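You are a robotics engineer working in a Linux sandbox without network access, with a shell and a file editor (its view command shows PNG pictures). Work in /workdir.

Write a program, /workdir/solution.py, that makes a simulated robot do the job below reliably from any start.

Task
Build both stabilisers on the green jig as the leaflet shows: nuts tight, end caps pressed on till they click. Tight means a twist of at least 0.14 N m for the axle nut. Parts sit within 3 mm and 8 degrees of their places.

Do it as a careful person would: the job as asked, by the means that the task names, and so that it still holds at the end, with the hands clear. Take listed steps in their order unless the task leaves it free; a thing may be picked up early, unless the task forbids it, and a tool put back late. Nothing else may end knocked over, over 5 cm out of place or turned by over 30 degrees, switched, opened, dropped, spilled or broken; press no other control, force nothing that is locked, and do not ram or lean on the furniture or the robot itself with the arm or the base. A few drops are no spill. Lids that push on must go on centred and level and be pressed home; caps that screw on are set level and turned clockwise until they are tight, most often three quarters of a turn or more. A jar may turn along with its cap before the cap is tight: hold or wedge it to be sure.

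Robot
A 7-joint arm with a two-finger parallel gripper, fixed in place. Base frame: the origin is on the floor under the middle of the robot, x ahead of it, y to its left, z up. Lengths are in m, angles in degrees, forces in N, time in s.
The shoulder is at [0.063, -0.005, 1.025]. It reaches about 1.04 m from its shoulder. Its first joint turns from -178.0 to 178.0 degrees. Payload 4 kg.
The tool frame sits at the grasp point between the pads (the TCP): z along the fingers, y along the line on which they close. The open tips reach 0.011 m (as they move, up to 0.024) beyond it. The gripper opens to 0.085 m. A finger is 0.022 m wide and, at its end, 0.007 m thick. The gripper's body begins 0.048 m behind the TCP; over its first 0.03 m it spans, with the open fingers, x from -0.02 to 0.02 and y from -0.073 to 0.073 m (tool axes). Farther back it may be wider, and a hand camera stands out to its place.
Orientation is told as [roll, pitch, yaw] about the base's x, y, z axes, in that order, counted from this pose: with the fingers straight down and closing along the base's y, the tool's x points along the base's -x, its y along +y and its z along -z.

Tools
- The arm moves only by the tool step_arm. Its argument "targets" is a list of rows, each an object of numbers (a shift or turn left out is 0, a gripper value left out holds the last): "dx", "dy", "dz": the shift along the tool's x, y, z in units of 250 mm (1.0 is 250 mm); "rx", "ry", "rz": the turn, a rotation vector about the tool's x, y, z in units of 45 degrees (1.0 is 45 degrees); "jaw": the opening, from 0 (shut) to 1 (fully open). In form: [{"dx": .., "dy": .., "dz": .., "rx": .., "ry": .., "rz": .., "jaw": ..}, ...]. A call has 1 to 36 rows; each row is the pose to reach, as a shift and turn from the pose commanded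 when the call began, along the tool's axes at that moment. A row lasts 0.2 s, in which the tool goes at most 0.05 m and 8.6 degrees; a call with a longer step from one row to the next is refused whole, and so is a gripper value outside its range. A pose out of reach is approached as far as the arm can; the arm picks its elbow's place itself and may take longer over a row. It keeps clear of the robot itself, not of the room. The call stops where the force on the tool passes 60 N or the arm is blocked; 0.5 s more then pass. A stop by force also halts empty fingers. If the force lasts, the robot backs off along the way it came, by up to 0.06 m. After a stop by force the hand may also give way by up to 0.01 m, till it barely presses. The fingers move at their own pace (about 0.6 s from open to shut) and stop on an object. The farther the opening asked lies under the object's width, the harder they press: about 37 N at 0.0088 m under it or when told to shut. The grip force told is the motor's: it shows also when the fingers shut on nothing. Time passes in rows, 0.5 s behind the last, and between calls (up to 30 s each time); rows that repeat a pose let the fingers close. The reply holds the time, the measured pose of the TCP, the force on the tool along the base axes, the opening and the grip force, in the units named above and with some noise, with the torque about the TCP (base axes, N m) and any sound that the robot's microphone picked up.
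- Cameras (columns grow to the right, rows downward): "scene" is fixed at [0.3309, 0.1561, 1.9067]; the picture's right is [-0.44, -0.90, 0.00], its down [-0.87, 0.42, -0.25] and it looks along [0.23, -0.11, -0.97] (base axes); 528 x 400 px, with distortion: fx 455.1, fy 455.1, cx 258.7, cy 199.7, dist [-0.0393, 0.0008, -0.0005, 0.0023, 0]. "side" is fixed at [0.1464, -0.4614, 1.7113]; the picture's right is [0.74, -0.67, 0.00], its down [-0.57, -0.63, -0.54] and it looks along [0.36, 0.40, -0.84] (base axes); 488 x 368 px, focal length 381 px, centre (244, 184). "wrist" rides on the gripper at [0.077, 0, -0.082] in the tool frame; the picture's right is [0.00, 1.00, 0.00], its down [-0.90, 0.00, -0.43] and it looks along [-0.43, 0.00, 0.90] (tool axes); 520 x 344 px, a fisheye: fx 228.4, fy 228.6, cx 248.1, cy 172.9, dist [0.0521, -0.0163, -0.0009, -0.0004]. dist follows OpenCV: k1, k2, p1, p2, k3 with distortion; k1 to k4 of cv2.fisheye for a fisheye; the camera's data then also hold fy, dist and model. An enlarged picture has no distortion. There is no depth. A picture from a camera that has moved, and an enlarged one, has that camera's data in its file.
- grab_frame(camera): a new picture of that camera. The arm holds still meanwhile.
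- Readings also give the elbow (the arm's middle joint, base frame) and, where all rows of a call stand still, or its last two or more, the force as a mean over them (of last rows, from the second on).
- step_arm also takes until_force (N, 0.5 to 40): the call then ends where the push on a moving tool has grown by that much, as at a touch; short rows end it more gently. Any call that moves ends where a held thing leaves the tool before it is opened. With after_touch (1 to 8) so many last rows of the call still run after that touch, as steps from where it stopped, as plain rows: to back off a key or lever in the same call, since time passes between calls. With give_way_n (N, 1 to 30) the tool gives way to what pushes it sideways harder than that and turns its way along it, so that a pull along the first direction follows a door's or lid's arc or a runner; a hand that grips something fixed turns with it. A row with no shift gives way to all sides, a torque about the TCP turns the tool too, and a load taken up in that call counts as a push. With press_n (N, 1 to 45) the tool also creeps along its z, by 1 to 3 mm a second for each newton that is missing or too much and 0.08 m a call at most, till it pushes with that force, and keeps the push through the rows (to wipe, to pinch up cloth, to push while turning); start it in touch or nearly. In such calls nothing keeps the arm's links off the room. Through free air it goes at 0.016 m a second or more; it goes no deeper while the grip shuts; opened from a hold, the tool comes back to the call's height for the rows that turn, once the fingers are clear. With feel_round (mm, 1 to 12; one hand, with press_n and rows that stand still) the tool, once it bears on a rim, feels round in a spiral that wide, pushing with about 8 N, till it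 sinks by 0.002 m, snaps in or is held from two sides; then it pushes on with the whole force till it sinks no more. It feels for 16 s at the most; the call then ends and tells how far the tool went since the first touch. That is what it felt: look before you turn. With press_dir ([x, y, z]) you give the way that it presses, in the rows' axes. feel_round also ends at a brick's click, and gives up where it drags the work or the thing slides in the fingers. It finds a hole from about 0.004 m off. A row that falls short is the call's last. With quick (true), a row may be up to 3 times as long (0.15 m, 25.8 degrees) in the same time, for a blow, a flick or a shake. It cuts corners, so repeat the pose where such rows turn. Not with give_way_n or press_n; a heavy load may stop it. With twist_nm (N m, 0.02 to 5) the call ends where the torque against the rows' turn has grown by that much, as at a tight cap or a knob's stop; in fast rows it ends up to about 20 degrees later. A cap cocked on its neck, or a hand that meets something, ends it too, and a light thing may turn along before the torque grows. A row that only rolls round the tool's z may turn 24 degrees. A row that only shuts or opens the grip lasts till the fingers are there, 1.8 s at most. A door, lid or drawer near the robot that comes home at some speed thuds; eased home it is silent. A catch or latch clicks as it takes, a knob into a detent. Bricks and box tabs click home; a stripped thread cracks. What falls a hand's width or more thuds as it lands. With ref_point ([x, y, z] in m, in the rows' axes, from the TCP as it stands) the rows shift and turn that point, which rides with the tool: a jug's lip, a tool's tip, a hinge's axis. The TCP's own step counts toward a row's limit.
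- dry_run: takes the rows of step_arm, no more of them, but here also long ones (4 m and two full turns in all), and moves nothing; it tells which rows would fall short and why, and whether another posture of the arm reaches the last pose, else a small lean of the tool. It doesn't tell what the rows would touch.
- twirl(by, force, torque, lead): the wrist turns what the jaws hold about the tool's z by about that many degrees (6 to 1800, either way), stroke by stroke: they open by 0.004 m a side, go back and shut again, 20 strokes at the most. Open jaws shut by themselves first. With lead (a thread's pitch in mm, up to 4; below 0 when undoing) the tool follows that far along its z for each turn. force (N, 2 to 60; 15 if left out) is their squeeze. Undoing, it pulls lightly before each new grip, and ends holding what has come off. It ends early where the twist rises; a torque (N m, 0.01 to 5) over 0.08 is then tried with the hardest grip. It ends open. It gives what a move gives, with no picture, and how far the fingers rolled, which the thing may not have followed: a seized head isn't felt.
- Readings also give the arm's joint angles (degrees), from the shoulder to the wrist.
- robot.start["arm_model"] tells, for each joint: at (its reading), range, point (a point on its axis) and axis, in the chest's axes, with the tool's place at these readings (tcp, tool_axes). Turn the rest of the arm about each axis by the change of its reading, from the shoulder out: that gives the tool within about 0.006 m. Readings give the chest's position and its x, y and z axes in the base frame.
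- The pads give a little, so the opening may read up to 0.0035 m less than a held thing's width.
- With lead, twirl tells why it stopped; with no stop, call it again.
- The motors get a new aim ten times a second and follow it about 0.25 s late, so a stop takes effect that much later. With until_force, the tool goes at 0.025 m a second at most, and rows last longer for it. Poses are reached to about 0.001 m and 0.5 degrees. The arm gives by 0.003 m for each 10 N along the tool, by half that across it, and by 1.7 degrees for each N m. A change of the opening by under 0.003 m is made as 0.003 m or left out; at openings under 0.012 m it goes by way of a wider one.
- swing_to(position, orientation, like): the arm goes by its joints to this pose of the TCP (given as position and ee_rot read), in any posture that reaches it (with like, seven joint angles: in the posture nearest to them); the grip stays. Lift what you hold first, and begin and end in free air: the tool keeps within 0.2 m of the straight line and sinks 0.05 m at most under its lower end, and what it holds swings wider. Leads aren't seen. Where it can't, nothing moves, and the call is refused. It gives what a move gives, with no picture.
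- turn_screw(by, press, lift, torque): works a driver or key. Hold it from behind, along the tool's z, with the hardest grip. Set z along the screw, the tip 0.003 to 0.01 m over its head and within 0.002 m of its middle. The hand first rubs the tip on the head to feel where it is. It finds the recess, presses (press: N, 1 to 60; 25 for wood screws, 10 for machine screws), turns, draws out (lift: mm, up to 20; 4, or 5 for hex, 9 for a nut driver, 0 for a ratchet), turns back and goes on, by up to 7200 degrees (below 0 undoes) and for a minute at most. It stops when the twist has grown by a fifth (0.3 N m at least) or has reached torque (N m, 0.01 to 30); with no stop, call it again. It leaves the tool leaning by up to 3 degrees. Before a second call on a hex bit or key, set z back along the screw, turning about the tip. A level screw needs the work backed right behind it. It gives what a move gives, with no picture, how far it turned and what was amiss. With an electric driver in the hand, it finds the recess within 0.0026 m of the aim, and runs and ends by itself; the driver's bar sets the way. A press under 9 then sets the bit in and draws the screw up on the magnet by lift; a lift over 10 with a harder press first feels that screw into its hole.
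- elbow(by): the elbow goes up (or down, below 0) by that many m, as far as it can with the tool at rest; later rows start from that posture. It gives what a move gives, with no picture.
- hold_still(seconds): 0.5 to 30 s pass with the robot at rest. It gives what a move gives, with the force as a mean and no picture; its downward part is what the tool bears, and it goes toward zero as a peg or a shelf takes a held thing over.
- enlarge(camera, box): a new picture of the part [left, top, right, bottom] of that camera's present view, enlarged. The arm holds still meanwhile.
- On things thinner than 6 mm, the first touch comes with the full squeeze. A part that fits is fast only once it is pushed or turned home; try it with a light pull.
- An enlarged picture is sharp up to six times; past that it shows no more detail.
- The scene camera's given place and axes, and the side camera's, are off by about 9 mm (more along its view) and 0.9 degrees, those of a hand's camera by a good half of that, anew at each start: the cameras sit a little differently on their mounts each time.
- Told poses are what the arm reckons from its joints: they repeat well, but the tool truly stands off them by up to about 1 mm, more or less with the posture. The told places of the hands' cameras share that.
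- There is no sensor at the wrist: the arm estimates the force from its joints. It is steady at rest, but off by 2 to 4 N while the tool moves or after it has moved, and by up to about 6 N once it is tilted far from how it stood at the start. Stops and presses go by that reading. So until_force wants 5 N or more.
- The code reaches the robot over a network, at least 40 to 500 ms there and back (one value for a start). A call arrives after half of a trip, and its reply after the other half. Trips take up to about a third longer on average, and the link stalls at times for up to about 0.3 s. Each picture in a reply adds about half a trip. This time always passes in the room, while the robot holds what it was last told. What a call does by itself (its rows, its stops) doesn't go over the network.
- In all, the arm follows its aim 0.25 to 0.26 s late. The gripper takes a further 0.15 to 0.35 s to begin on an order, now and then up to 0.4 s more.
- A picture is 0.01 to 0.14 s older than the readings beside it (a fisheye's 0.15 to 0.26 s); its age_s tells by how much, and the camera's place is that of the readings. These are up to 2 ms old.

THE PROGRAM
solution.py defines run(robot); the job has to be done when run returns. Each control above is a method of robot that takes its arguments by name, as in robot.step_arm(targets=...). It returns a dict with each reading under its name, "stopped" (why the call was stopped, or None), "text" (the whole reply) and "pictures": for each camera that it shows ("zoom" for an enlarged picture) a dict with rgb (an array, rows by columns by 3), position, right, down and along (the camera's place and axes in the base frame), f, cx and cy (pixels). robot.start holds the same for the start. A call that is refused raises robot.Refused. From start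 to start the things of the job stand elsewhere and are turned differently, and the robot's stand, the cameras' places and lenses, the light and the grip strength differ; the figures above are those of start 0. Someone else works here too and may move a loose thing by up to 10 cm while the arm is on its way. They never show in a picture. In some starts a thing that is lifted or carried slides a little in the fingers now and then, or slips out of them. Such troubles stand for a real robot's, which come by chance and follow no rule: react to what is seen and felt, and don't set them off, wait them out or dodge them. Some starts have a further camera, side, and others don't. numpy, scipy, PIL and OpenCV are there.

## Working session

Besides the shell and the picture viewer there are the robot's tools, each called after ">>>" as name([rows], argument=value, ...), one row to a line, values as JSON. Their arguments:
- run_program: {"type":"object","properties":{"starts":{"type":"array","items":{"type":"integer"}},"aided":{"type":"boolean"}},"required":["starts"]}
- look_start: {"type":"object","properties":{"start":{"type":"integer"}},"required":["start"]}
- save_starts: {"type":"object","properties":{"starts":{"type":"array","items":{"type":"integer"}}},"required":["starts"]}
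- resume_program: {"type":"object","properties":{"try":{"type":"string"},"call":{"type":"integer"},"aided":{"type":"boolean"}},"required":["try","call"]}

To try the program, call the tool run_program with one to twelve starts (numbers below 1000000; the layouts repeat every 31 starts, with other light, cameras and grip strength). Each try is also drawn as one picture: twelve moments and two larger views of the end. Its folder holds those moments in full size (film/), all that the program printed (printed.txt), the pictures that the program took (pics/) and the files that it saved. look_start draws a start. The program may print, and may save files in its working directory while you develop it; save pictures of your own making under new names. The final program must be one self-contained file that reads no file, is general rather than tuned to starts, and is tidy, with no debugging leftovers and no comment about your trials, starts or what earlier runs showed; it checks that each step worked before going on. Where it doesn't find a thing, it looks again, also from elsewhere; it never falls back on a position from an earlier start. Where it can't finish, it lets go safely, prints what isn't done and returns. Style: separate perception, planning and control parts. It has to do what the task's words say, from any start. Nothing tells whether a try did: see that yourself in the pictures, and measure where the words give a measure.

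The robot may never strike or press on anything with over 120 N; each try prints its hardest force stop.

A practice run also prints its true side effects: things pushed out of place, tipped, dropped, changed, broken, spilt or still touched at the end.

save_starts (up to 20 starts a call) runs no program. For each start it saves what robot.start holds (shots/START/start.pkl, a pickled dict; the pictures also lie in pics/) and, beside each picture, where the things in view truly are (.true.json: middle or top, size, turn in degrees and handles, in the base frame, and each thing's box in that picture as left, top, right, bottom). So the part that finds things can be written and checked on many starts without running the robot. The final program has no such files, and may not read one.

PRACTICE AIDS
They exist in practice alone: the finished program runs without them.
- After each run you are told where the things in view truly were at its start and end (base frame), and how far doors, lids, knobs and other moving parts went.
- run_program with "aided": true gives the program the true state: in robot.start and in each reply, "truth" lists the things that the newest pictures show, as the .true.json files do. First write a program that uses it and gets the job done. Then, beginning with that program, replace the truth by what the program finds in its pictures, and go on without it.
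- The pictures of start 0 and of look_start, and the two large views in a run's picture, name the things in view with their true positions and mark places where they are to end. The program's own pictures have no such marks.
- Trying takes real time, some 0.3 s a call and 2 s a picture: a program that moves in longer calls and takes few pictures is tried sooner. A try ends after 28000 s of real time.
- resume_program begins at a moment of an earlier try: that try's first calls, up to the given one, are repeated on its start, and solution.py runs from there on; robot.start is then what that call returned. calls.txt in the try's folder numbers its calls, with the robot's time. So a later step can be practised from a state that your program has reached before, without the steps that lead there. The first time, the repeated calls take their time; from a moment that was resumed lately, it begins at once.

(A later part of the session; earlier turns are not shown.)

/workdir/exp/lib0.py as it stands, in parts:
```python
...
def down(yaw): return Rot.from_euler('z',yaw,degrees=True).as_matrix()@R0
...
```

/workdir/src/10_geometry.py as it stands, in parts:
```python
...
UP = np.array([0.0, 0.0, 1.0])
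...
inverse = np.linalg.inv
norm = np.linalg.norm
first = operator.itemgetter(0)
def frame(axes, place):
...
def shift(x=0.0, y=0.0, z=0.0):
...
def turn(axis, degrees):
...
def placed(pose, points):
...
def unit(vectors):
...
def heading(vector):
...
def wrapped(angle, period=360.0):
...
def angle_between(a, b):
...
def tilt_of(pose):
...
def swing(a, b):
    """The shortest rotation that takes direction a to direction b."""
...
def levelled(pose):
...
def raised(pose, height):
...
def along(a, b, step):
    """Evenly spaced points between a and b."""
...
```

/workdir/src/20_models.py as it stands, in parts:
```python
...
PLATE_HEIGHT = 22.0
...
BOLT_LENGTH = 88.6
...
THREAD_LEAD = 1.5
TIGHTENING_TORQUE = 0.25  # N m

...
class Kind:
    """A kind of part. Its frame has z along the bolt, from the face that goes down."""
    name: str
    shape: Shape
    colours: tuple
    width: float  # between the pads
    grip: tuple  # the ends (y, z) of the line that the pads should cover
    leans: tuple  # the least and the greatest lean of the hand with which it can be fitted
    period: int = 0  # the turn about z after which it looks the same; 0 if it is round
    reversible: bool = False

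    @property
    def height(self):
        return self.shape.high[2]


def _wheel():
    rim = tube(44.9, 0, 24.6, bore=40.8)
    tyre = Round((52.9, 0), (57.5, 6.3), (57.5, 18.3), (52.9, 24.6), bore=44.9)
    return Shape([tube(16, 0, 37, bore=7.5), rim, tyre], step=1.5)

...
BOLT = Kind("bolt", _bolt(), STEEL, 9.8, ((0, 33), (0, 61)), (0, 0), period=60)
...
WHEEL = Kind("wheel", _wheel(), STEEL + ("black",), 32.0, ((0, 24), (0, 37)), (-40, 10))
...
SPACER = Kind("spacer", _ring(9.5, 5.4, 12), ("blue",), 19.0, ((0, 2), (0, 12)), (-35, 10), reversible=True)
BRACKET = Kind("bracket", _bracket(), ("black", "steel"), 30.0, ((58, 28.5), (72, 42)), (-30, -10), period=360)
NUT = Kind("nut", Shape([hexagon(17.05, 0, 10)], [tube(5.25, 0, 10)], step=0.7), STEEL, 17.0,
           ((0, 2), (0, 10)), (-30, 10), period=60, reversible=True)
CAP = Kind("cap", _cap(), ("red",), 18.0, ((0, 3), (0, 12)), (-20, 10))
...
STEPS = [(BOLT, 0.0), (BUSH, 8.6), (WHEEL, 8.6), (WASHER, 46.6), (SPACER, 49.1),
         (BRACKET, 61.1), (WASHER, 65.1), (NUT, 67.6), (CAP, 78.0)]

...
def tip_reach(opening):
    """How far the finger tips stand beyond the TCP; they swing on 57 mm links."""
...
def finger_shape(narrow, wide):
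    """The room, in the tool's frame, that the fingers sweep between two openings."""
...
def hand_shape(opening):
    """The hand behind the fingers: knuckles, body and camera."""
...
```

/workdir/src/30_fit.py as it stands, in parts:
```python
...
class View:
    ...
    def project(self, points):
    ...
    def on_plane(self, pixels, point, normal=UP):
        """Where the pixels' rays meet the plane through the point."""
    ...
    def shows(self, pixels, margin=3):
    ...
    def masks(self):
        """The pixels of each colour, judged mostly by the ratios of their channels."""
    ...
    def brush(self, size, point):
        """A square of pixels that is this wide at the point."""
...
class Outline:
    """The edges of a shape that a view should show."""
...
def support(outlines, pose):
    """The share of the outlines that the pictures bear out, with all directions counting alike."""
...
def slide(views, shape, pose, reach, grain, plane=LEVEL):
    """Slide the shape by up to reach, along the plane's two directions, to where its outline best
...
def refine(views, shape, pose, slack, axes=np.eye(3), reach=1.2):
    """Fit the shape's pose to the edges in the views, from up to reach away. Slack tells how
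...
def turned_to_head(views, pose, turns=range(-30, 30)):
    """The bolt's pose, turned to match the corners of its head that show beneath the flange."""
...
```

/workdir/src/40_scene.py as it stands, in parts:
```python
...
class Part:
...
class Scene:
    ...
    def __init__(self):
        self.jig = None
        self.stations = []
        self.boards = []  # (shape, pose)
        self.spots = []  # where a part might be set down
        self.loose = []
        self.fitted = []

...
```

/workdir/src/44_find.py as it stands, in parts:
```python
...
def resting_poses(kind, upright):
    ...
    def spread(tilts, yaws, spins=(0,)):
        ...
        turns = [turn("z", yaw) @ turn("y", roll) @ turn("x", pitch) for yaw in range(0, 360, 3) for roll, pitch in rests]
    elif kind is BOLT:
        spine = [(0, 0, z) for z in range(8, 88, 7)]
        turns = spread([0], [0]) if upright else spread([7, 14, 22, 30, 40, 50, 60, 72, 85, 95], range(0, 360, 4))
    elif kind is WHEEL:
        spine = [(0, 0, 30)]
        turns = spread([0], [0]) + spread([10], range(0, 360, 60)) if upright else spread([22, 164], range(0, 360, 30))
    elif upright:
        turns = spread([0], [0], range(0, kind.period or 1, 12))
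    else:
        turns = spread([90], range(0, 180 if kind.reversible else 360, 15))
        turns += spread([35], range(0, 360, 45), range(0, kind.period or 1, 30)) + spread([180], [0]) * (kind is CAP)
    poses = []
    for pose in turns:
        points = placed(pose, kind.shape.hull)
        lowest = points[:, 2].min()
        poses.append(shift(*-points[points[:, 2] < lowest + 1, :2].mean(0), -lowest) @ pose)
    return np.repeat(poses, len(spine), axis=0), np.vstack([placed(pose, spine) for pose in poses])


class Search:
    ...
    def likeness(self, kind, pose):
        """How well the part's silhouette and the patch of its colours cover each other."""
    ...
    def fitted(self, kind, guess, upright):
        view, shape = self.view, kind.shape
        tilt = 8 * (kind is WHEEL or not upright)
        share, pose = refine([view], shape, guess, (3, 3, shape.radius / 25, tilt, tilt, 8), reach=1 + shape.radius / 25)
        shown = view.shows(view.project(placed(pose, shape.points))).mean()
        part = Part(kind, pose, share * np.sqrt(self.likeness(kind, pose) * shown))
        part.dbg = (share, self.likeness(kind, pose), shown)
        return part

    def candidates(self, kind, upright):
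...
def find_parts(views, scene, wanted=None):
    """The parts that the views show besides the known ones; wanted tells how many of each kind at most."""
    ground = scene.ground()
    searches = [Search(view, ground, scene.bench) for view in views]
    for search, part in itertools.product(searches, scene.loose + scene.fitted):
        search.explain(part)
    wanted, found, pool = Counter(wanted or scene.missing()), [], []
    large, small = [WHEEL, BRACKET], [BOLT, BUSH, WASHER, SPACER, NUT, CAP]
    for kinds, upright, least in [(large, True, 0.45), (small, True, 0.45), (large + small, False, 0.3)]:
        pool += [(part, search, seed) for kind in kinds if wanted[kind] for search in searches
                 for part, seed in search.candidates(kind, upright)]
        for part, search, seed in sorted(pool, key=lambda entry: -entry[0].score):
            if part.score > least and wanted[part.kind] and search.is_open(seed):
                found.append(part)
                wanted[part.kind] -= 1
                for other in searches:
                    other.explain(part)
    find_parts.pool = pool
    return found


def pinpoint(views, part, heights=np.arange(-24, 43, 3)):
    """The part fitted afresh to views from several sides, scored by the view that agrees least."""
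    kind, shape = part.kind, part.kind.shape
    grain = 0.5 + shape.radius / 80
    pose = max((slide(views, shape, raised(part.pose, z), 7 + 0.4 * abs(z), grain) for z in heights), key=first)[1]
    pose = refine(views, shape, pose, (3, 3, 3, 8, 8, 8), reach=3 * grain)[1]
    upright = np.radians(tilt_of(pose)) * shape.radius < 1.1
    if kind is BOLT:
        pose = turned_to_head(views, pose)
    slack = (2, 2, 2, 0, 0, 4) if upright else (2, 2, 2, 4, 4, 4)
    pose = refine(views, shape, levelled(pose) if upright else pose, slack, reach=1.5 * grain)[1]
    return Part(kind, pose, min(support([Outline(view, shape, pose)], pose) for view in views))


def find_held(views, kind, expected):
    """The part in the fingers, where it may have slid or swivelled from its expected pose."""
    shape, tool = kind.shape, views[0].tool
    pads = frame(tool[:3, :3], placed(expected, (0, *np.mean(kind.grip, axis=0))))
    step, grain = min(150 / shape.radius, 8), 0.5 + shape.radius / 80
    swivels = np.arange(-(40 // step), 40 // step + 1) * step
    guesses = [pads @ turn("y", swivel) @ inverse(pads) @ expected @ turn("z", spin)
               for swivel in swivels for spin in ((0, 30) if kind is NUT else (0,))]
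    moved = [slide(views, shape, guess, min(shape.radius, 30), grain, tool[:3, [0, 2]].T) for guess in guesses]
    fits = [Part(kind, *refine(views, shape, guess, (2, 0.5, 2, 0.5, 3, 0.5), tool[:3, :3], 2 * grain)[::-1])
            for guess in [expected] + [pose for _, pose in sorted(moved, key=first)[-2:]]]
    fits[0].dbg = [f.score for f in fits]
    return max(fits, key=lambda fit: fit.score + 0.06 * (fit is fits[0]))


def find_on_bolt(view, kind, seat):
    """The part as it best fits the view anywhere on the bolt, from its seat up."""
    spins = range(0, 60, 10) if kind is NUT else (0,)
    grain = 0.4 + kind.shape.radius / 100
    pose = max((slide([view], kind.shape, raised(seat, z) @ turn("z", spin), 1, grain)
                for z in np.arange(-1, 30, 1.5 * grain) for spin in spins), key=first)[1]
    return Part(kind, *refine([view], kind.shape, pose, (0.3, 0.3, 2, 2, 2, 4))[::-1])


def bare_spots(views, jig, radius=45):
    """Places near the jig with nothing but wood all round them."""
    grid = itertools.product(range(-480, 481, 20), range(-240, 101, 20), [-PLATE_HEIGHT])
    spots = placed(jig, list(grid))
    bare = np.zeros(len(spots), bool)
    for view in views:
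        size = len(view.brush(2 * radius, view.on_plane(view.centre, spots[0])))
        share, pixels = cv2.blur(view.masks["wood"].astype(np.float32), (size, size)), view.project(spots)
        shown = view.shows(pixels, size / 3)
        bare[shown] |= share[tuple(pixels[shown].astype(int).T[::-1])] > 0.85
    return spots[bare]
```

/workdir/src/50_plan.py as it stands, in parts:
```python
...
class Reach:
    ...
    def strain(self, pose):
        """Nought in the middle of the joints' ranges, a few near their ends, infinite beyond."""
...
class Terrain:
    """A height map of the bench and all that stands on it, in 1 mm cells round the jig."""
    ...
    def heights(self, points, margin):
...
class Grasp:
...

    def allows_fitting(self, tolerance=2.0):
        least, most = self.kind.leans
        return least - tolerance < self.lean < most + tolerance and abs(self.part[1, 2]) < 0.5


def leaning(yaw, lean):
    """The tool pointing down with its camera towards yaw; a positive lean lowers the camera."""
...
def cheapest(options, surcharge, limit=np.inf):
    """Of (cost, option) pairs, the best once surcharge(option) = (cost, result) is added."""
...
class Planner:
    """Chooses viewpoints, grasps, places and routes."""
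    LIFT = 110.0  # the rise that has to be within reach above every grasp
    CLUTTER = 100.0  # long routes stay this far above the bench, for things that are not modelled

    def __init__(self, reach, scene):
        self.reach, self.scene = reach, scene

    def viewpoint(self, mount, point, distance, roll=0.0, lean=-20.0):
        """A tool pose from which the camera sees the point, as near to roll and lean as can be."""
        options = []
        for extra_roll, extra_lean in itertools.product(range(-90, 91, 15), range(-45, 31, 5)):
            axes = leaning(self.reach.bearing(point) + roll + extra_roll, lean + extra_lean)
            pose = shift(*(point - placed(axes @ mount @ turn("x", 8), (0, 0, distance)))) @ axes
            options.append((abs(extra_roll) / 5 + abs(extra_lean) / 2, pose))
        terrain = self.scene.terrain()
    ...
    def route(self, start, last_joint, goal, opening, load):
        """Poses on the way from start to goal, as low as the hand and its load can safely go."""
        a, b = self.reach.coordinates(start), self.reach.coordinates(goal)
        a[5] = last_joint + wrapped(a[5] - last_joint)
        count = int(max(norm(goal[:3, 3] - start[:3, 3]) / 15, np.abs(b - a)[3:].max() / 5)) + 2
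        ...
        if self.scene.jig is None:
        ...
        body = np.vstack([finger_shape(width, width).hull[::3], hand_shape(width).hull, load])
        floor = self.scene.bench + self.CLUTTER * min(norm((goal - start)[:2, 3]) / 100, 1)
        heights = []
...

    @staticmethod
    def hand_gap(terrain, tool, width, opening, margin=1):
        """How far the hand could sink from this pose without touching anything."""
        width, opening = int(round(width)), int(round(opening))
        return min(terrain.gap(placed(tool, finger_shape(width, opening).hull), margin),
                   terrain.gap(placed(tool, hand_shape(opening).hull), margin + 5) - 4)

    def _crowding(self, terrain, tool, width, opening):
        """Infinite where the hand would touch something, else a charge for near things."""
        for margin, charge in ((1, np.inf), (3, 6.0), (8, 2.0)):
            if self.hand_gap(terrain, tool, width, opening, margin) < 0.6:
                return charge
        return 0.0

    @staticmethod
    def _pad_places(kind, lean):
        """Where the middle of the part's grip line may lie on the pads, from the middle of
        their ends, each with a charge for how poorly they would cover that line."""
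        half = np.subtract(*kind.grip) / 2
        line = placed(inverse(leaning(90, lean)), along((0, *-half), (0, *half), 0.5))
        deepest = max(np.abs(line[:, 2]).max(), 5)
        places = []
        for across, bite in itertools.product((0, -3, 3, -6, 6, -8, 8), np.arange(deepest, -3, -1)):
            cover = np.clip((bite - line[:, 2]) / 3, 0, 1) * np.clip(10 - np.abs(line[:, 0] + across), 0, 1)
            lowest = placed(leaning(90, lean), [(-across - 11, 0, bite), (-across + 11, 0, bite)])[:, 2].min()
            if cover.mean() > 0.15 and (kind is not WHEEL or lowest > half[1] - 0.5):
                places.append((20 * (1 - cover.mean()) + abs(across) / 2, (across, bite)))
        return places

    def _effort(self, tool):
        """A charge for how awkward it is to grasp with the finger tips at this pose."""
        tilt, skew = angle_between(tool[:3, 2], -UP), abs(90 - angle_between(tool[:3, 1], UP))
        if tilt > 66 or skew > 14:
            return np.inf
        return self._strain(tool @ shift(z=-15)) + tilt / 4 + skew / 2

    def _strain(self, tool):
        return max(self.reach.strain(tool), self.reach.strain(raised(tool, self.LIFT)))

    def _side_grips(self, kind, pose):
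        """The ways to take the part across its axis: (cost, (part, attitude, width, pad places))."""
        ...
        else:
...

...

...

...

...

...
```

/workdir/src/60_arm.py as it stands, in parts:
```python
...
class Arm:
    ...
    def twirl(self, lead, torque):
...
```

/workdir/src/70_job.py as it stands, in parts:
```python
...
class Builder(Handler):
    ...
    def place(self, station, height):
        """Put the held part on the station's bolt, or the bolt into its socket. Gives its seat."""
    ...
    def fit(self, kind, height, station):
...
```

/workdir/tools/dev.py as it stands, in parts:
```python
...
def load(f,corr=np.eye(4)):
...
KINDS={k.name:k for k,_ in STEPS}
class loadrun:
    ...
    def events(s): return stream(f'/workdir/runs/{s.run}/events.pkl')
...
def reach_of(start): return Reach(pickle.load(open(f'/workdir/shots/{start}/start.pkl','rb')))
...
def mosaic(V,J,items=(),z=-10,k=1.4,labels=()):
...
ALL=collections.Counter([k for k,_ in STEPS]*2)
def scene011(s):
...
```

```bash
cd /workdir
python - <<'E'
import re
def sub(f,a,b,n=1):
    s=open(f).read(); assert s.count(a)>=1,(f,a); open(f,'w').write(s.replace(a,b) if n==0 else s.replace(a,b,n))
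def between(f,a,b,new):
    s=open(f).read(); i=s.index(a); j=s.index(b,i) if b else len(s); open(f,'w').write(s[:i]+new+s[j:])
open('tools/ed.py','w').write('''def sub(f,a,b):
    f='/workdir/'+f; s=open(f).read(); assert s.count(a)==1,(f,a,s.count(a)); open(f,'w').write(s.replace(a,b))
def between(f,a,b,new):
    f='/workdir/'+f; s=open(f).read(); i=s.index(a); j=s.index(b,i) if b else len(s); open(f,'w').write(s[:i]+new+s[j:])
''')
f='src/20_models.py'
sub(f,"TIGHTENING_TORQUE = 0.25  # N m","SNUG_TORQUE = 0.2  # N m\nFINAL_TORQUE = 0.4  # N m; the wrist's estimate is rough, so this lies well above what counts as tight")
sub(f,"(NUT, 67.6), (CAP, 78.0)]","(NUT, 67.6), (CAP, 80.0)]")
f='src/44_find.py'
sub(f,'''        part = Part(kind, pose, share * np.sqrt(self.likeness(kind, pose) * shown))
        part.dbg = (share, self.likeness(kind, pose), shown)
        return part
''','''        return Part(kind, pose, share * np.sqrt(self.likeness(kind, pose) * shown))
''')
sub(f,"    find_parts.pool = pool\n","")
sub(f,"    fits[0].dbg = [f.score for f in fits]\n","")
sub(f,"        turns = spread([0], [0], range(0, kind.period or 1, 12))\n","        turns = spread([0, 180] if kind is CAP else [0], [0], range(0, kind.period or 1, 12))\n")
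sub(f," + spread([180], [0]) * (kind is CAP)\n","\n")
between(f,"def pinpoint","def find_held",'''def pinpoint(views, part):
    """The part fitted afresh to views from several sides, scored by the view that agrees least."""
    kind, shape = part.kind, part.kind.shape
    grain = 0.5 + shape.radius / 80

    def matched(poses, heights):
        return max((slide(views, shape, raised(pose, z), 7 + 0.4 * abs(z), grain)
                    for pose in poses for z in heights), key=first)[1]

    def turned(pose, axis, angles):
        pivot = shift(*placed(pose, shape.middle)) @ turn("z", heading(pose[:3, 2]))
        return [pivot @ turn(axis, angle) @ inverse(pivot) @ pose for angle in angles]

    def fitted(pose):
        pose = refine(views, shape, pose, (3, 3, 3, 8, 8, 8), reach=3 * grain)[1]
        upright = np.radians(tilt_of(pose)) * shape.radius < 1.1
        if kind is BOLT:
            pose = turned_to_head(views, pose)
        slack = (2, 2, 2, 0, 0, 4) if upright else (2, 2, 2, 4, 4, 4)
        pose = refine(views, shape, levelled(pose) if upright else pose, slack, reach=1.5 * grain)[1]
        return Part(kind, pose, min(support([Outline(view, shape, pose)], pose) for view in views))

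    guesses = [matched([pose], range(-24, 43, 3)) for pose in turned(part.pose, "y", (0, 180) if kind is CAP else (0,))]
    if tilt_of(part.pose) > 3:
        pose, angles = guesses[0], np.arange(-7, 8) * min(150 / shape.radius, 6)
        for axis in "yzy":
            pose = matched(turned(pose, axis, angles), range(-9, 10, 3) if axis == "y" else (0,))
        guesses.append(pose)
    return max(map(fitted, guesses), key=lambda fit: fit.score)


''')
sub(f,'''def find_on_bolt(view, kind, seat):
    """The part as it best fits the view anywhere on the bolt, from its seat up."""''','''def find_on_bolt(view, kind, seat, top):
    """The part as it best fits the view anywhere from its seat up to this far above it."""''')
sub(f,"np.arange(-1, 30, 1.5 * grain)","np.arange(-1, top, 1.5 * grain)")
between(f,"def bare_spots",None,'''def coverage(views, colours, points, size):
    """For each point, the greatest share that these colours have of a square round it in any view."""
    shares = np.zeros(len(points))
    for view in views:
        side = len(view.brush(size, view.on_plane(view.centre, points[0])))
        mask = np.any([view.masks[colour] for colour in colours], axis=0)
        share, pixels = cv2.blur(mask.astype(np.float32), (side, side)), view.project(points)
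        shown = view.shows(pixels, side / 3)
        shares[shown] = np.maximum(shares[shown], share[tuple(pixels[shown].astype(int).T[::-1])])
    return shares


def chart(views, jig):
    """Places on the bench with nothing but wood round them, and places taken up by strange things."""
    def grid(step, height):
        return placed(jig, list(itertools.product(range(-640, 641, step), range(-220, 161, step), [height])))

    spots, clutter = grid(20, -PLATE_HEIGHT), grid(8, 0)
    return (spots[coverage(views, ("wood",), spots, 90) > 0.85],
            clutter[coverage(views, ("wood", "green", "steel", "black"), clutter, 40) < 0.5])
''')
f='src/40_scene.py'
sub(f,"        self.spots = []  # where a part might be set down\n","        self.spots = []  # where a part might be set down\n        self.clutter = []  # where things lie that have no model\n")
f='src/50_plan.py'
sub(f,'''    width: float
    opening: float
''','''    width: float  # the part's width between the pads
    opening: float  # the jaws' opening on the way in
    least: float  # the narrowest opening at which they can still be holding the part

    @property
    def closing(self):
        """The opening to ask of the jaws. A hard squeeze would shoot a slipping cap out over its dome."""
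        return self.least - 1.5 if self.kind is CAP else 0.0
''')
sub(f,'''    CLUTTER = 100.0  # long routes stay this far above the bench, for things that are not modelled

    def __init__(self, reach, scene):
        self.reach, self.scene = reach, scene
''','''    HEADROOM = 105.0  # long routes stay this far above the bench, for things that are not known
    CLUTTER_HEIGHT = 40.0
    LEANS = (-62.0, 37.0)  # how far the hand can lean close to the bench

    def __init__(self, reach, scene):
        self.reach, self.scene = reach, scene
        self.bumps = []  # poses that the tool could not get to, because it touched something
''')
sub(f,"self.CLUTTER * min","self.HEADROOM * min")
between(f,"    @staticmethod\n    def _pad_places",None,'''    @staticmethod
    def _pad_places(kind, lean):
        """Where the middle of the part's grip line may lie on the pads, from the middle of their
        ends. Each place is charged for how poorly the pads would cover that line, and for how far
        they would stand out below the part."""
        half = np.subtract(*kind.grip) / 2
        line = placed(inverse(leaning(90, lean)), along((0, *-half), (0, *half), 0.5))
        deepest = max(np.abs(line[:, 2]).max(), 5)
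        places = []
        for across, bite in itertools.product((0, -3, 3, -6, 6, -8, 8, -14, 14), np.arange(deepest, -3, -1)):
            cover = np.clip((bite - line[:, 2]) / 3, 0, 1) * np.clip(10 - np.abs(line[:, 0] + across), 0, 1)
            lowest = placed(leaning(90, lean), [(-across - 11, 0, bite), (-across + 11, 0, bite)])[:, 2].min()
            below = max(-lowest - np.mean(kind.grip, axis=0)[1], 0) * (not kind.leans[0] <= lean <= kind.leans[1])
            if cover.mean() > 0.15 and (kind is not WHEEL or lowest > half[1] - 0.5):
                places.append((20 * (1 - cover.mean()) + abs(across) / 2 + below, (across, bite)))
        return places

    def _effort(self, tool):
        """A charge for how awkward it is to grasp with the finger tips at this pose."""
        tilt, skew = angle_between(tool[:3, 2], -UP), abs(90 - angle_between(tool[:3, 1], UP))
        if tilt > 66 or skew > 14:
            return np.inf
        return self._strain(tool @ shift(z=-15)) + tilt / 4 + skew / 2

    def _strain(self, tool):
        return max(self.reach.strain(tool), self.reach.strain(raised(tool, self.LIFT)))

    def _surplus(self, lean):
        """How much more this lean is than the hand can undo when it sets the part down."""
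        return lean - np.clip(lean, *self.LEANS)

    def _stagings(self, kind, lean):
        """How often a part held with this lean has to be set down before it can be fitted."""
        if kind.leans[0] <= lean <= kind.leans[1]:
            return 0
        return 1 + np.searchsorted([kind.steadiness, 105], abs(self._surplus(lean)))

    def _side_grips(self, kind, pose):
        """The ways to take the part across its axis: (cost, (part, attitude, widths, pad places))."""
        upright = tilt_of(pose) < 30
        widths = kind.width, 2 * kind.shape.high[1] if kind is NUT and not upright else kind.width
        if kind is BRACKET:
            yaws = [90]
        elif kind is NUT and upright:
            yaws = range(30, 360, 60)
        else:
            yaws = heading(pose[2, :2]) + np.arange(0, 360, 15 if upright else 10)
        for lean in range(-45, kind.leans[1] + 1, 5) if kind in (WHEEL, BRACKET) else range(-180, 180, 5):
            detour = 60 * self._stagings(kind, lean) + min(abs(self._surplus(lean)), 20) + abs(lean) / 4
            places = self._pad_places(kind, lean)
            for yaw in yaws:
                attitude = pose @ shift(0, *np.mean(kind.grip, axis=0)) @ leaning(yaw, lean)
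                yield detour + self._effort(attitude), (pose, attitude, widths, places)

    def _rough_grips(self, part):
        """The ways to take a lying part by its ends or askew, which only serves to get it out of a corner."""
        kind, axis = part.kind, heading(part.pose[:3, 2])
        points = placed(part.pose, kind.shape.hull)
        places = [(abs(across) + 3 * (5 - bite), (across, bite))
                  for across in (0, -4, 4) for bite in np.arange(5, 4 - kind.width / 2, -1)]
        for yaw, lean, skew in itertools.product(range(0, 360, 15), range(-50, 31, 10), (0, -6, 6, -12, 12)):
            attitude = shift(*part.middle) @ leaning(axis + yaw, lean) @ turn("x", skew)
            widths = min(kind.width, kind.height), np.ptp(points @ attitude[:3, 1])
            cost = 220 + 2 * abs(wrapped(yaw, 90)) + self._effort(attitude)
            deep = [(charge, place) for charge, place in places if place[1] >= 2 or yaw % 180 == 90]
            yield cost, (part.pose, attitude, widths, deep)

    def grasp(self, part):
        """The best grasp of a loose part, or None."""
        kind, scene = part.kind, self.scene
        terrain = scene.terrain(part)
        clutter = Terrain(scene.jig, scene.clutter + (self.CLUTTER_HEIGHT - PLATE_HEIGHT) * UP)

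        def risk(tool, opening):
            points = placed(tool, finger_shape(int(opening), int(opening)).hull[::3])
            nearness = sum(max(1 - norm((tool - bump) * (30, 30, 30, 1)) / 12, 0) for bump in self.bumps)
            return 40 * np.sqrt(np.mean(points[:, 2] < clutter.heights(points, 8))) + 30 * nearness

        def settle(grip):
            pose, attitude, (least, width), places = grip

            def check(choice):
                (across, bite), spare = choice
                tool = attitude @ shift(-across, 0, bite - tip_reach(width))
                grasp = Grasp(kind, tool, inverse(tool) @ pose, width, width + spare, least - 3)
                charge = self._crowding(terrain, tool, width, grasp.opening)
                return charge + risk(tool, grasp.opening) if charge < np.inf else charge, grasp

            if self.hand_gap(terrain, attitude @ shift(z=-tip_reach(width)), width, width + 8) < -40:
                return np.inf, None
            return cheapest([(cost + (16 - spare) / 2, (place, spare)) for cost, place in places for spare in (16, 8)],
                            check)

        grips = list(self._side_grips(kind, part.pose))
        if kind.reversible:
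            grips += self._side_grips(kind, part.pose @ shift(z=kind.height) @ turn("x", 180))
        if kind.shape.radius < 30 and abs(tilt_of(part.pose) - 90) < 10:
            grips += self._rough_grips(part)
        return cheapest(grips, settle)[1]

    def delivery(self, grasp, seat):
        """The tool's best pose with the part on its seat, or None."""
        terrain = self.scene.terrain()

        def check(tool):
            shortfall = -self.hand_gap(terrain, tool, grasp.width + 5, grasp.width + 12)
            return self._strain(tool) + max(shortfall, 0), tool

        yaws = range(0, 360, grasp.kind.period or 10)
        return cheapest([(0, seat @ turn("z", yaw) @ inverse(grasp.part)) for yaw in yaws], check)[1]

    def _free_spots(self, terrain, room):
        """Some level places with this much room round them, the nearest to the jig first."""
        around = room * np.array(list(itertools.product((-1, 0, 1), (-1, 0, 1), (0,))))
        spots = [(*spot[:2], top) for spot, top in zip(self.scene.spots, terrain.heights(self.scene.spots, room))
                 if top - terrain.heights(spot + around, 0).min() < 1]
        return sorted(spots, key=lambda spot: norm(placed(inverse(self.scene.jig), spot)))[::len(spots) // 40 + 1]

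    def _set_down_as(self, grasp, attitude):
        """Like set_down, for the tool in this attitude turned about the vertical."""
        kind, terrain, middle = grasp.kind, self.scene.terrain(), grasp.kind.shape.middle
        points = placed(attitude @ grasp.part, kind.shape.hull)
        foot = np.r_[placed(attitude @ grasp.part, middle)[:2], points[:, 2].min()]
        spots = self._free_spots(terrain, int(norm((points - foot)[:, :2], axis=1).max()) + 12)
        tools = [shift(*spot) @ turn("z", yaw) @ shift(*-foot) @ attitude for spot in spots for yaw in range(0, 360, 20)]
        options = [(self._strain(tool) + norm((tool - self.scene.jig)[:2, 3]) / 60, tool) for tool in tools]

        def check(tool):
            fall = max(1 - self.hand_gap(terrain, tool, grasp.width, grasp.width + 14, margin=4), 0)
            return fall if fall < 12 else np.inf, (tool, fall)

        for _ in range(25):
            tool, fall = cheapest(options, check)[1] or (None, 0)
            if tool is None:
                break
            pose = tool @ grasp.part
            lying = tilt_of(pose) > 60
            axis = unit(pose[:3, 2] * (1, 1, 0)) if lying else UP
            part = Part(kind, frame(swing(pose[:3, 2], axis) @ pose[:3, :3], placed(pose, middle)) @ shift(*-middle))
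            again = self.grasp(part)
            if again and again.is_across and self._stagings(kind, round(again.lean)) <= lying:
                return raised(tool, fall), part
            options = [(cost, other) for cost, other in options
                       if angle_between(other[:3, 1], tool[:3, 1]) > 25 or norm((other - tool)[:3, 3]) > 80]
        return None

    def set_down(self, grasp):
        """The tool's pose for leaving the part on a free spot, upright if the hand can lean that
        far and else on its side, and the part as it will then lie; or None."""
        kind, upright = grasp.kind, inverse(grasp.part)
        attitudes = []
        if grasp.is_across and abs(self._surplus(grasp.lean)) <= kind.steadiness:
            attitudes += [upright @ turn("y", tip) for tip in
                          (self._surplus(grasp.lean), np.clip(grasp.lean, -kind.steadiness, kind.steadiness))]
        if kind not in (WHEEL, BRACKET):
            attitudes.append(min((leaning(0, lean) for lean in np.arange(*self.LEANS, 3)),
                                 key=lambda tool: abs(tilt_of(tool @ grasp.part) - 90) + 20 * tool[2, 2]))
        return next(filter(None, (self._set_down_as(grasp, attitude) for attitude in attitudes)), None)
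''')
sub(f,'''    def allows_fitting(self, tolerance=2.0):
        least, most = self.kind.leans
        return least - tolerance < self.lean < most + tolerance and abs(self.part[1, 2]) < 0.5
''','''    @property
    def is_across(self):
        """Whether the jaws close across the part's axis."""
        return abs(self.part[1, 2]) < 0.2

    def allows_fitting(self, tolerance=2.0):
        least, most = self.kind.leans
        return self.is_across and least - tolerance < self.lean < most + tolerance
''')
sub('src/20_models.py','''        return self.shape.high[2]
''','''        return self.shape.high[2]

    @property
    def steadiness(self):
        """The tilt from which it safely rocks back to standing."""
        return 0.45 * heading((self.height / 2, self.shape.high[0]))
''')
E
cat > tmp/t.py <<'E'
exec(open('/workdir/tools/dev.py').read())
K=KINDS
for s in map(int,sys.argv[1:]):
    V,T,sc=scene011(s); sc.loose=[Part(K[n],p) for n,p in pickle.load(open(f'tmp/found{s}.pkl','rb'))]
    if s==41: c=[p for p in sc.loose if p.kind is CAP][1]; c.pose=c.pose@shift(z=18)@turn("x",180)
    R=reach_of(s-31); P=Planner(R,sc); sc.spots,sc.clutter=chart(V,sc.jig); out=[]; t=time.time()
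    if s==46:
        M=mosaic(V,sc.jig,z=0)
        for pts,c in ((sc.spots,(0,255,0)),(sc.clutter,(255,0,255))):
            for q in placed(inverse(sc.jig),pts): cv2.circle(M,(int((q[0]+640)*1.4),int((140-q[1])*1.4)),2,c,-1)
        cv2.imwrite('tmp/a.png',cv2.resize(M,None,fx=.75,fy=.75,interpolation=cv2.INTER_AREA))
    for k in ALL:
        for p in [p for p in sc.loose if p.kind is k]:
            o=k.name
            for i in range(4):
                g=P.grasp(p); sc.loose.remove(p)
                if g is None: o+=' NONE'; break
                o+=f' {g.lean:.0f}'+'r'*(not g.is_across)
                if g.allows_fitting(): break
                r=P.set_down(g)
                if r is None: o+=' NOSPOT'; break
                m=placed(g.part,(0,*np.mean(k.grip,0)))
                p=r[1]; sc.loose.append(p); o+=f'(tool tilt {180-tilt_of(g.tool):.0f} across {m[0]:.0f} bite {tip_reach(g.width)-m[2]:.0f} tilt {tilt_of(r[0]@g.part):.0f} at {placed(inverse(sc.jig),p.middle).round()} fall {placed(r[0]@g.part,k.shape.middle)[2]-p.middle[2]:.1f})'
            if o!=k.name+' 0' and o!=k.name+' -0': out.append(o)
    print(s,len(sc.spots),f'{time.time()-t:.0f}s',' | '.join(out),flush=True)
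E
python tmp/t.py 38 41 44 > tmp/o1 2>&1 & python tmp/t.py 45 46 37; wait; cat tmp/o1
```

```text
45 494 19s bush -10 | wheel -5 | washer -10 | washer -5 | spacer NONE | bracket -10 | bracket -10 | cap -60(tool tilt 31 across -0 bite 3 tilt 0 at [200. 100. -13.] fall 4.6) -15
46 485 34s bolt -85(tool tilt 23 across 3 bite 5 tilt 89 at [  20. -160.  -10.] fall 0.0) -60(tool tilt 30 across -0 bite 7 tilt 0 at [300.   0.  22.] fall 4.4) 0 | wheel -25 | spacer -65(tool tilt 24 across -3 bite 3 tilt 3 at [-300.  100.  -16.] fall 5.9) -20 | bracket -10 | bracket -10 | nut -75(tool tilt 16 across -6 bite 3 tilt 13 at [180. 100. -15.] fall 3.0) -10
37 468 15s bush -5 | wheel -5 | wheel -40 | washer -5 | spacer -25 | bracket -10 | bracket -10 | nut -5 | cap -15
38 474 23s bolt -20(tool tilt 20 across -0 bite 13 tilt 0 at [  20. -140.   22.] fall 0.0) 0 | wheel -10 | wheel -10 | washer -5 | bracket -10 | bracket -10 | nut -75(tool tilt 22 across 8 bite 2 tilt 27 at [-200.  100.  -13.] fall 7.0) -25
41 474 28s wheel -5 | spacer -55(tool tilt 34 across 0 bite 3 tilt 0 at [-240.   80.  -16.] fall 4.7) -10 | bracket -10 | bracket -10 | cap -150(tool tilt 30 across 0 bite 5 tilt 91 at [ 320. -120.   -1.] fall 3.9) -80(tool tilt 10 across -3 bite 3 tilt 18 at [180.  80. -11.] fall 3.4) -5
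44 510 17s bolt -60(tool tilt 34 across -0 bite 1 tilt 0 at [240.   0.  22.] fall 0.0) 0 | wheel -25 | bracket -10 | bracket -10 | nut -5
```

View /workdir/tmp/a.png

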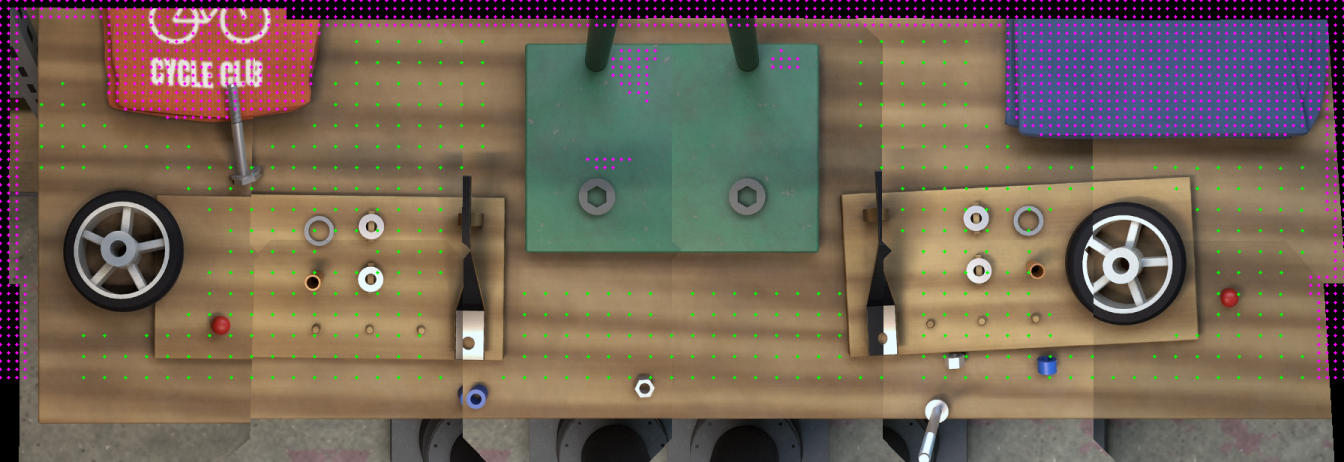

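```bash
cd /workdir && sed -i 's|np.arange(5, 4 - kind.width / 2, -1)|np.arange(5, 2 - kind.width / 2, -1)|' src/50_plan.py && python tmp/t.py 45; grep -h -i "grip\|squeeze" runs/011_start*/log.txt | head -12; python - <<'E'
exec(open('/workdir/tools/dev.py').read())
# absent-part scores: look for the next part in the last inspect view of that station
for r in ('012_start34','012_start40','012_start44'):
    V=loadrun(r); out=[]
    for e in V.events():
        if e['what']!='onbolt': continue
        v=V[e['views'][0]]; sc=V.scene(v.n); st=min(sc.stations,key=lambda s:norm((s.tip-e['guess'])[:2,3])); h=e['guess'][2,3]-st.socket[2,3]
        i=min((i for i,(k,_) in enumerate(STEPS) if k.name==e['kind']),key=lambda i:abs(STEPS[i][1]-h)); k,h=STEPS[i+1]
        v.screens.append((BOLT.shape,raised(st.tip,-BOLT_LENGTH)))
        p=find_on_bolt(v,k,raised(st.tip,h-BOLT_LENGTH),BOLT_LENGTH-h+2); out.append(f"{k.name} {p.score:.2f}@{p.pose[2,3]-st.socket[2,3]-h:.0f}")
    print(r,' '.join(out))
E
```

```text
45 494 15s bush -10 | wheel -5 | washer -10 | washer -5 | spacer NONE | bracket -10 | bracket -10 | cap -60(tool tilt 31 across -0 bite 3 tilt 0 at [200. 100. -13.] fall 4.6) -15
012_start34 wheel 0.06@-1 wheel 0.05@-1 washer 0.13@20 washer 0.19@4 spacer 0.07@29 spacer 0.10@1 bracket 0.06@27 bracket 0.03@6 washer 0.20@25 washer 0.22@25 nut 0.09@12 nut 0.09@12 cap 0.27@-0 cap 0.27@0
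012_start40 wheel 0.05@-1 wheel 0.05@-1 washer 0.18@5 washer 0.11@15 spacer 0.09@1 spacer 0.07@31 bracket 0.08@30 bracket 0.06@27 washer 0.22@20 washer 0.22@23 nut 0.06@0 nut 0.04@10 cap 0.16@-0 cap 0.16@-1
012_start44 wheel 0.06@-2 wheel 0.05@-1 washer 0.21@17 washer 0.18@7 spacer 0.11@21 spacer 0.06@28 bracket 0.04@25 bracket 0.06@11 washer 0.23@24 washer 0.26@0 nut 0.14@7 nut 0.11@13 cap 0.21@-2 cap 0.25@-2
```

```bash
cd /workdir && cat > tmp/u.py <<'E'
exec(open('/workdir/tools/dev.py').read())
V,T,sc=scene011(45); sc.loose=[Part(KINDS[n],p) for n,p in pickle.load(open(f'tmp/found45.pkl','rb')) if n not in('bolt','bush','wheel')]
R=reach_of(14); P=Planner(R,sc); p=[p for p in sc.loose if p.kind is SPACER and tilt_of(p.pose)>20][0]; t=sc.terrain(p); B=inverse(sc.boards[0][1])
for lean in (-10,0,10):
  for skew in (-12,-6,0,6,12):
    a=shift(*p.middle)@leaning(heading(p.pose[:3,2])-90,lean)@turn('x',skew); T=a@shift(z=-6-tip_reach(12)); o=[]
    for S,m in ((finger_shape(12,20),1),(hand_shape(20),6)):
        q=placed(T,S.hull); d=q[:,2]-t.heights(q,m); o+=[round(d.min(),1),S.hull[d.argmin()].round(),placed(B,q[d.argmin()]).round()]
    print(lean,skew,round(P._effort(a),1),*o)
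E
python tmp/u.py
```

```text
-10 -12 inf 2.9 [-11.   7.  24.] [78. 80.  3.] 33.3 [ 45.  11. -72.] [116.  97. 106.]
-10 -6 inf 2.2 [-11.   7.  24.] [78. 80.  2.] 32.7 [ 45.   0. -72.] [117.  97. 106.]
-10 0 inf 1.5 [-11.  16.  24.] [78. 71.  1.] 32.8 [ 42.  15. -72.] [114.  71. 106.]
-10 6 inf -0.2 [-11.  16.  24.] [78. 70. -0.] 30.4 [ 45.  22. -72.] [117.  53. 103.]
-10 12 inf -1.9 [-9. 17. 24.] [80. 68. -2.] 26.5 [ 45.  22. -72.] [117.  43.  99.]
0 -12 inf 4.6 [-6.  6. 24.] [84. 82.  5.] 27.1 [ 29.  11. -72.] [119.  97. 100.]
0 -6 inf 4.1 [-9.  6. 24.] [80. 81.  4.] 26.5 [ 41.   0. -72.] [131.  97.  99.]
0 0 inf 3.5 [-9.  7. 24.] [80. 79.  3.] 27.0 [ 41.   0. -72.] [131.  86. 100.]
0 6 inf 1.7 [ 9. 17. 24.] [99. 69.  2.] 22.9 [ 29.  34. -72.] [119.  41.  96.]
0 12 12.4 -0.2 [ 9. 17. 24.] [99. 68. -0.] 17.6 [ 29.  34. -72.] [119.  31.  90.]
10 -12 inf 2.9 [11.  7. 24.] [102.  80.   3.] -25.7 [ 20.   4. -24.] [119.  93.  47.]
10 -6 inf 2.2 [11.  7. 24.] [102.  79.   2.] -26.1 [ 20.  -4. -24.] [119.  96.  47.]
10 0 5.1 1.5 [11.  7. 24.] [102.  79.   1.] -25.4 [ 20.  36. -24.] [119.  50.  47.]
10 6 8.5 -0.2 [11. 16. 24.] [101.  70.  -0.] -29.4 [ 20.  36. -24.] [118.  45.  43.]
10 12 12.7 -1.9 [ 9. 17. 24.] [99. 68. -2.] -33.9 [ 20.  36. -24.] [117.  40.  39.]
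```

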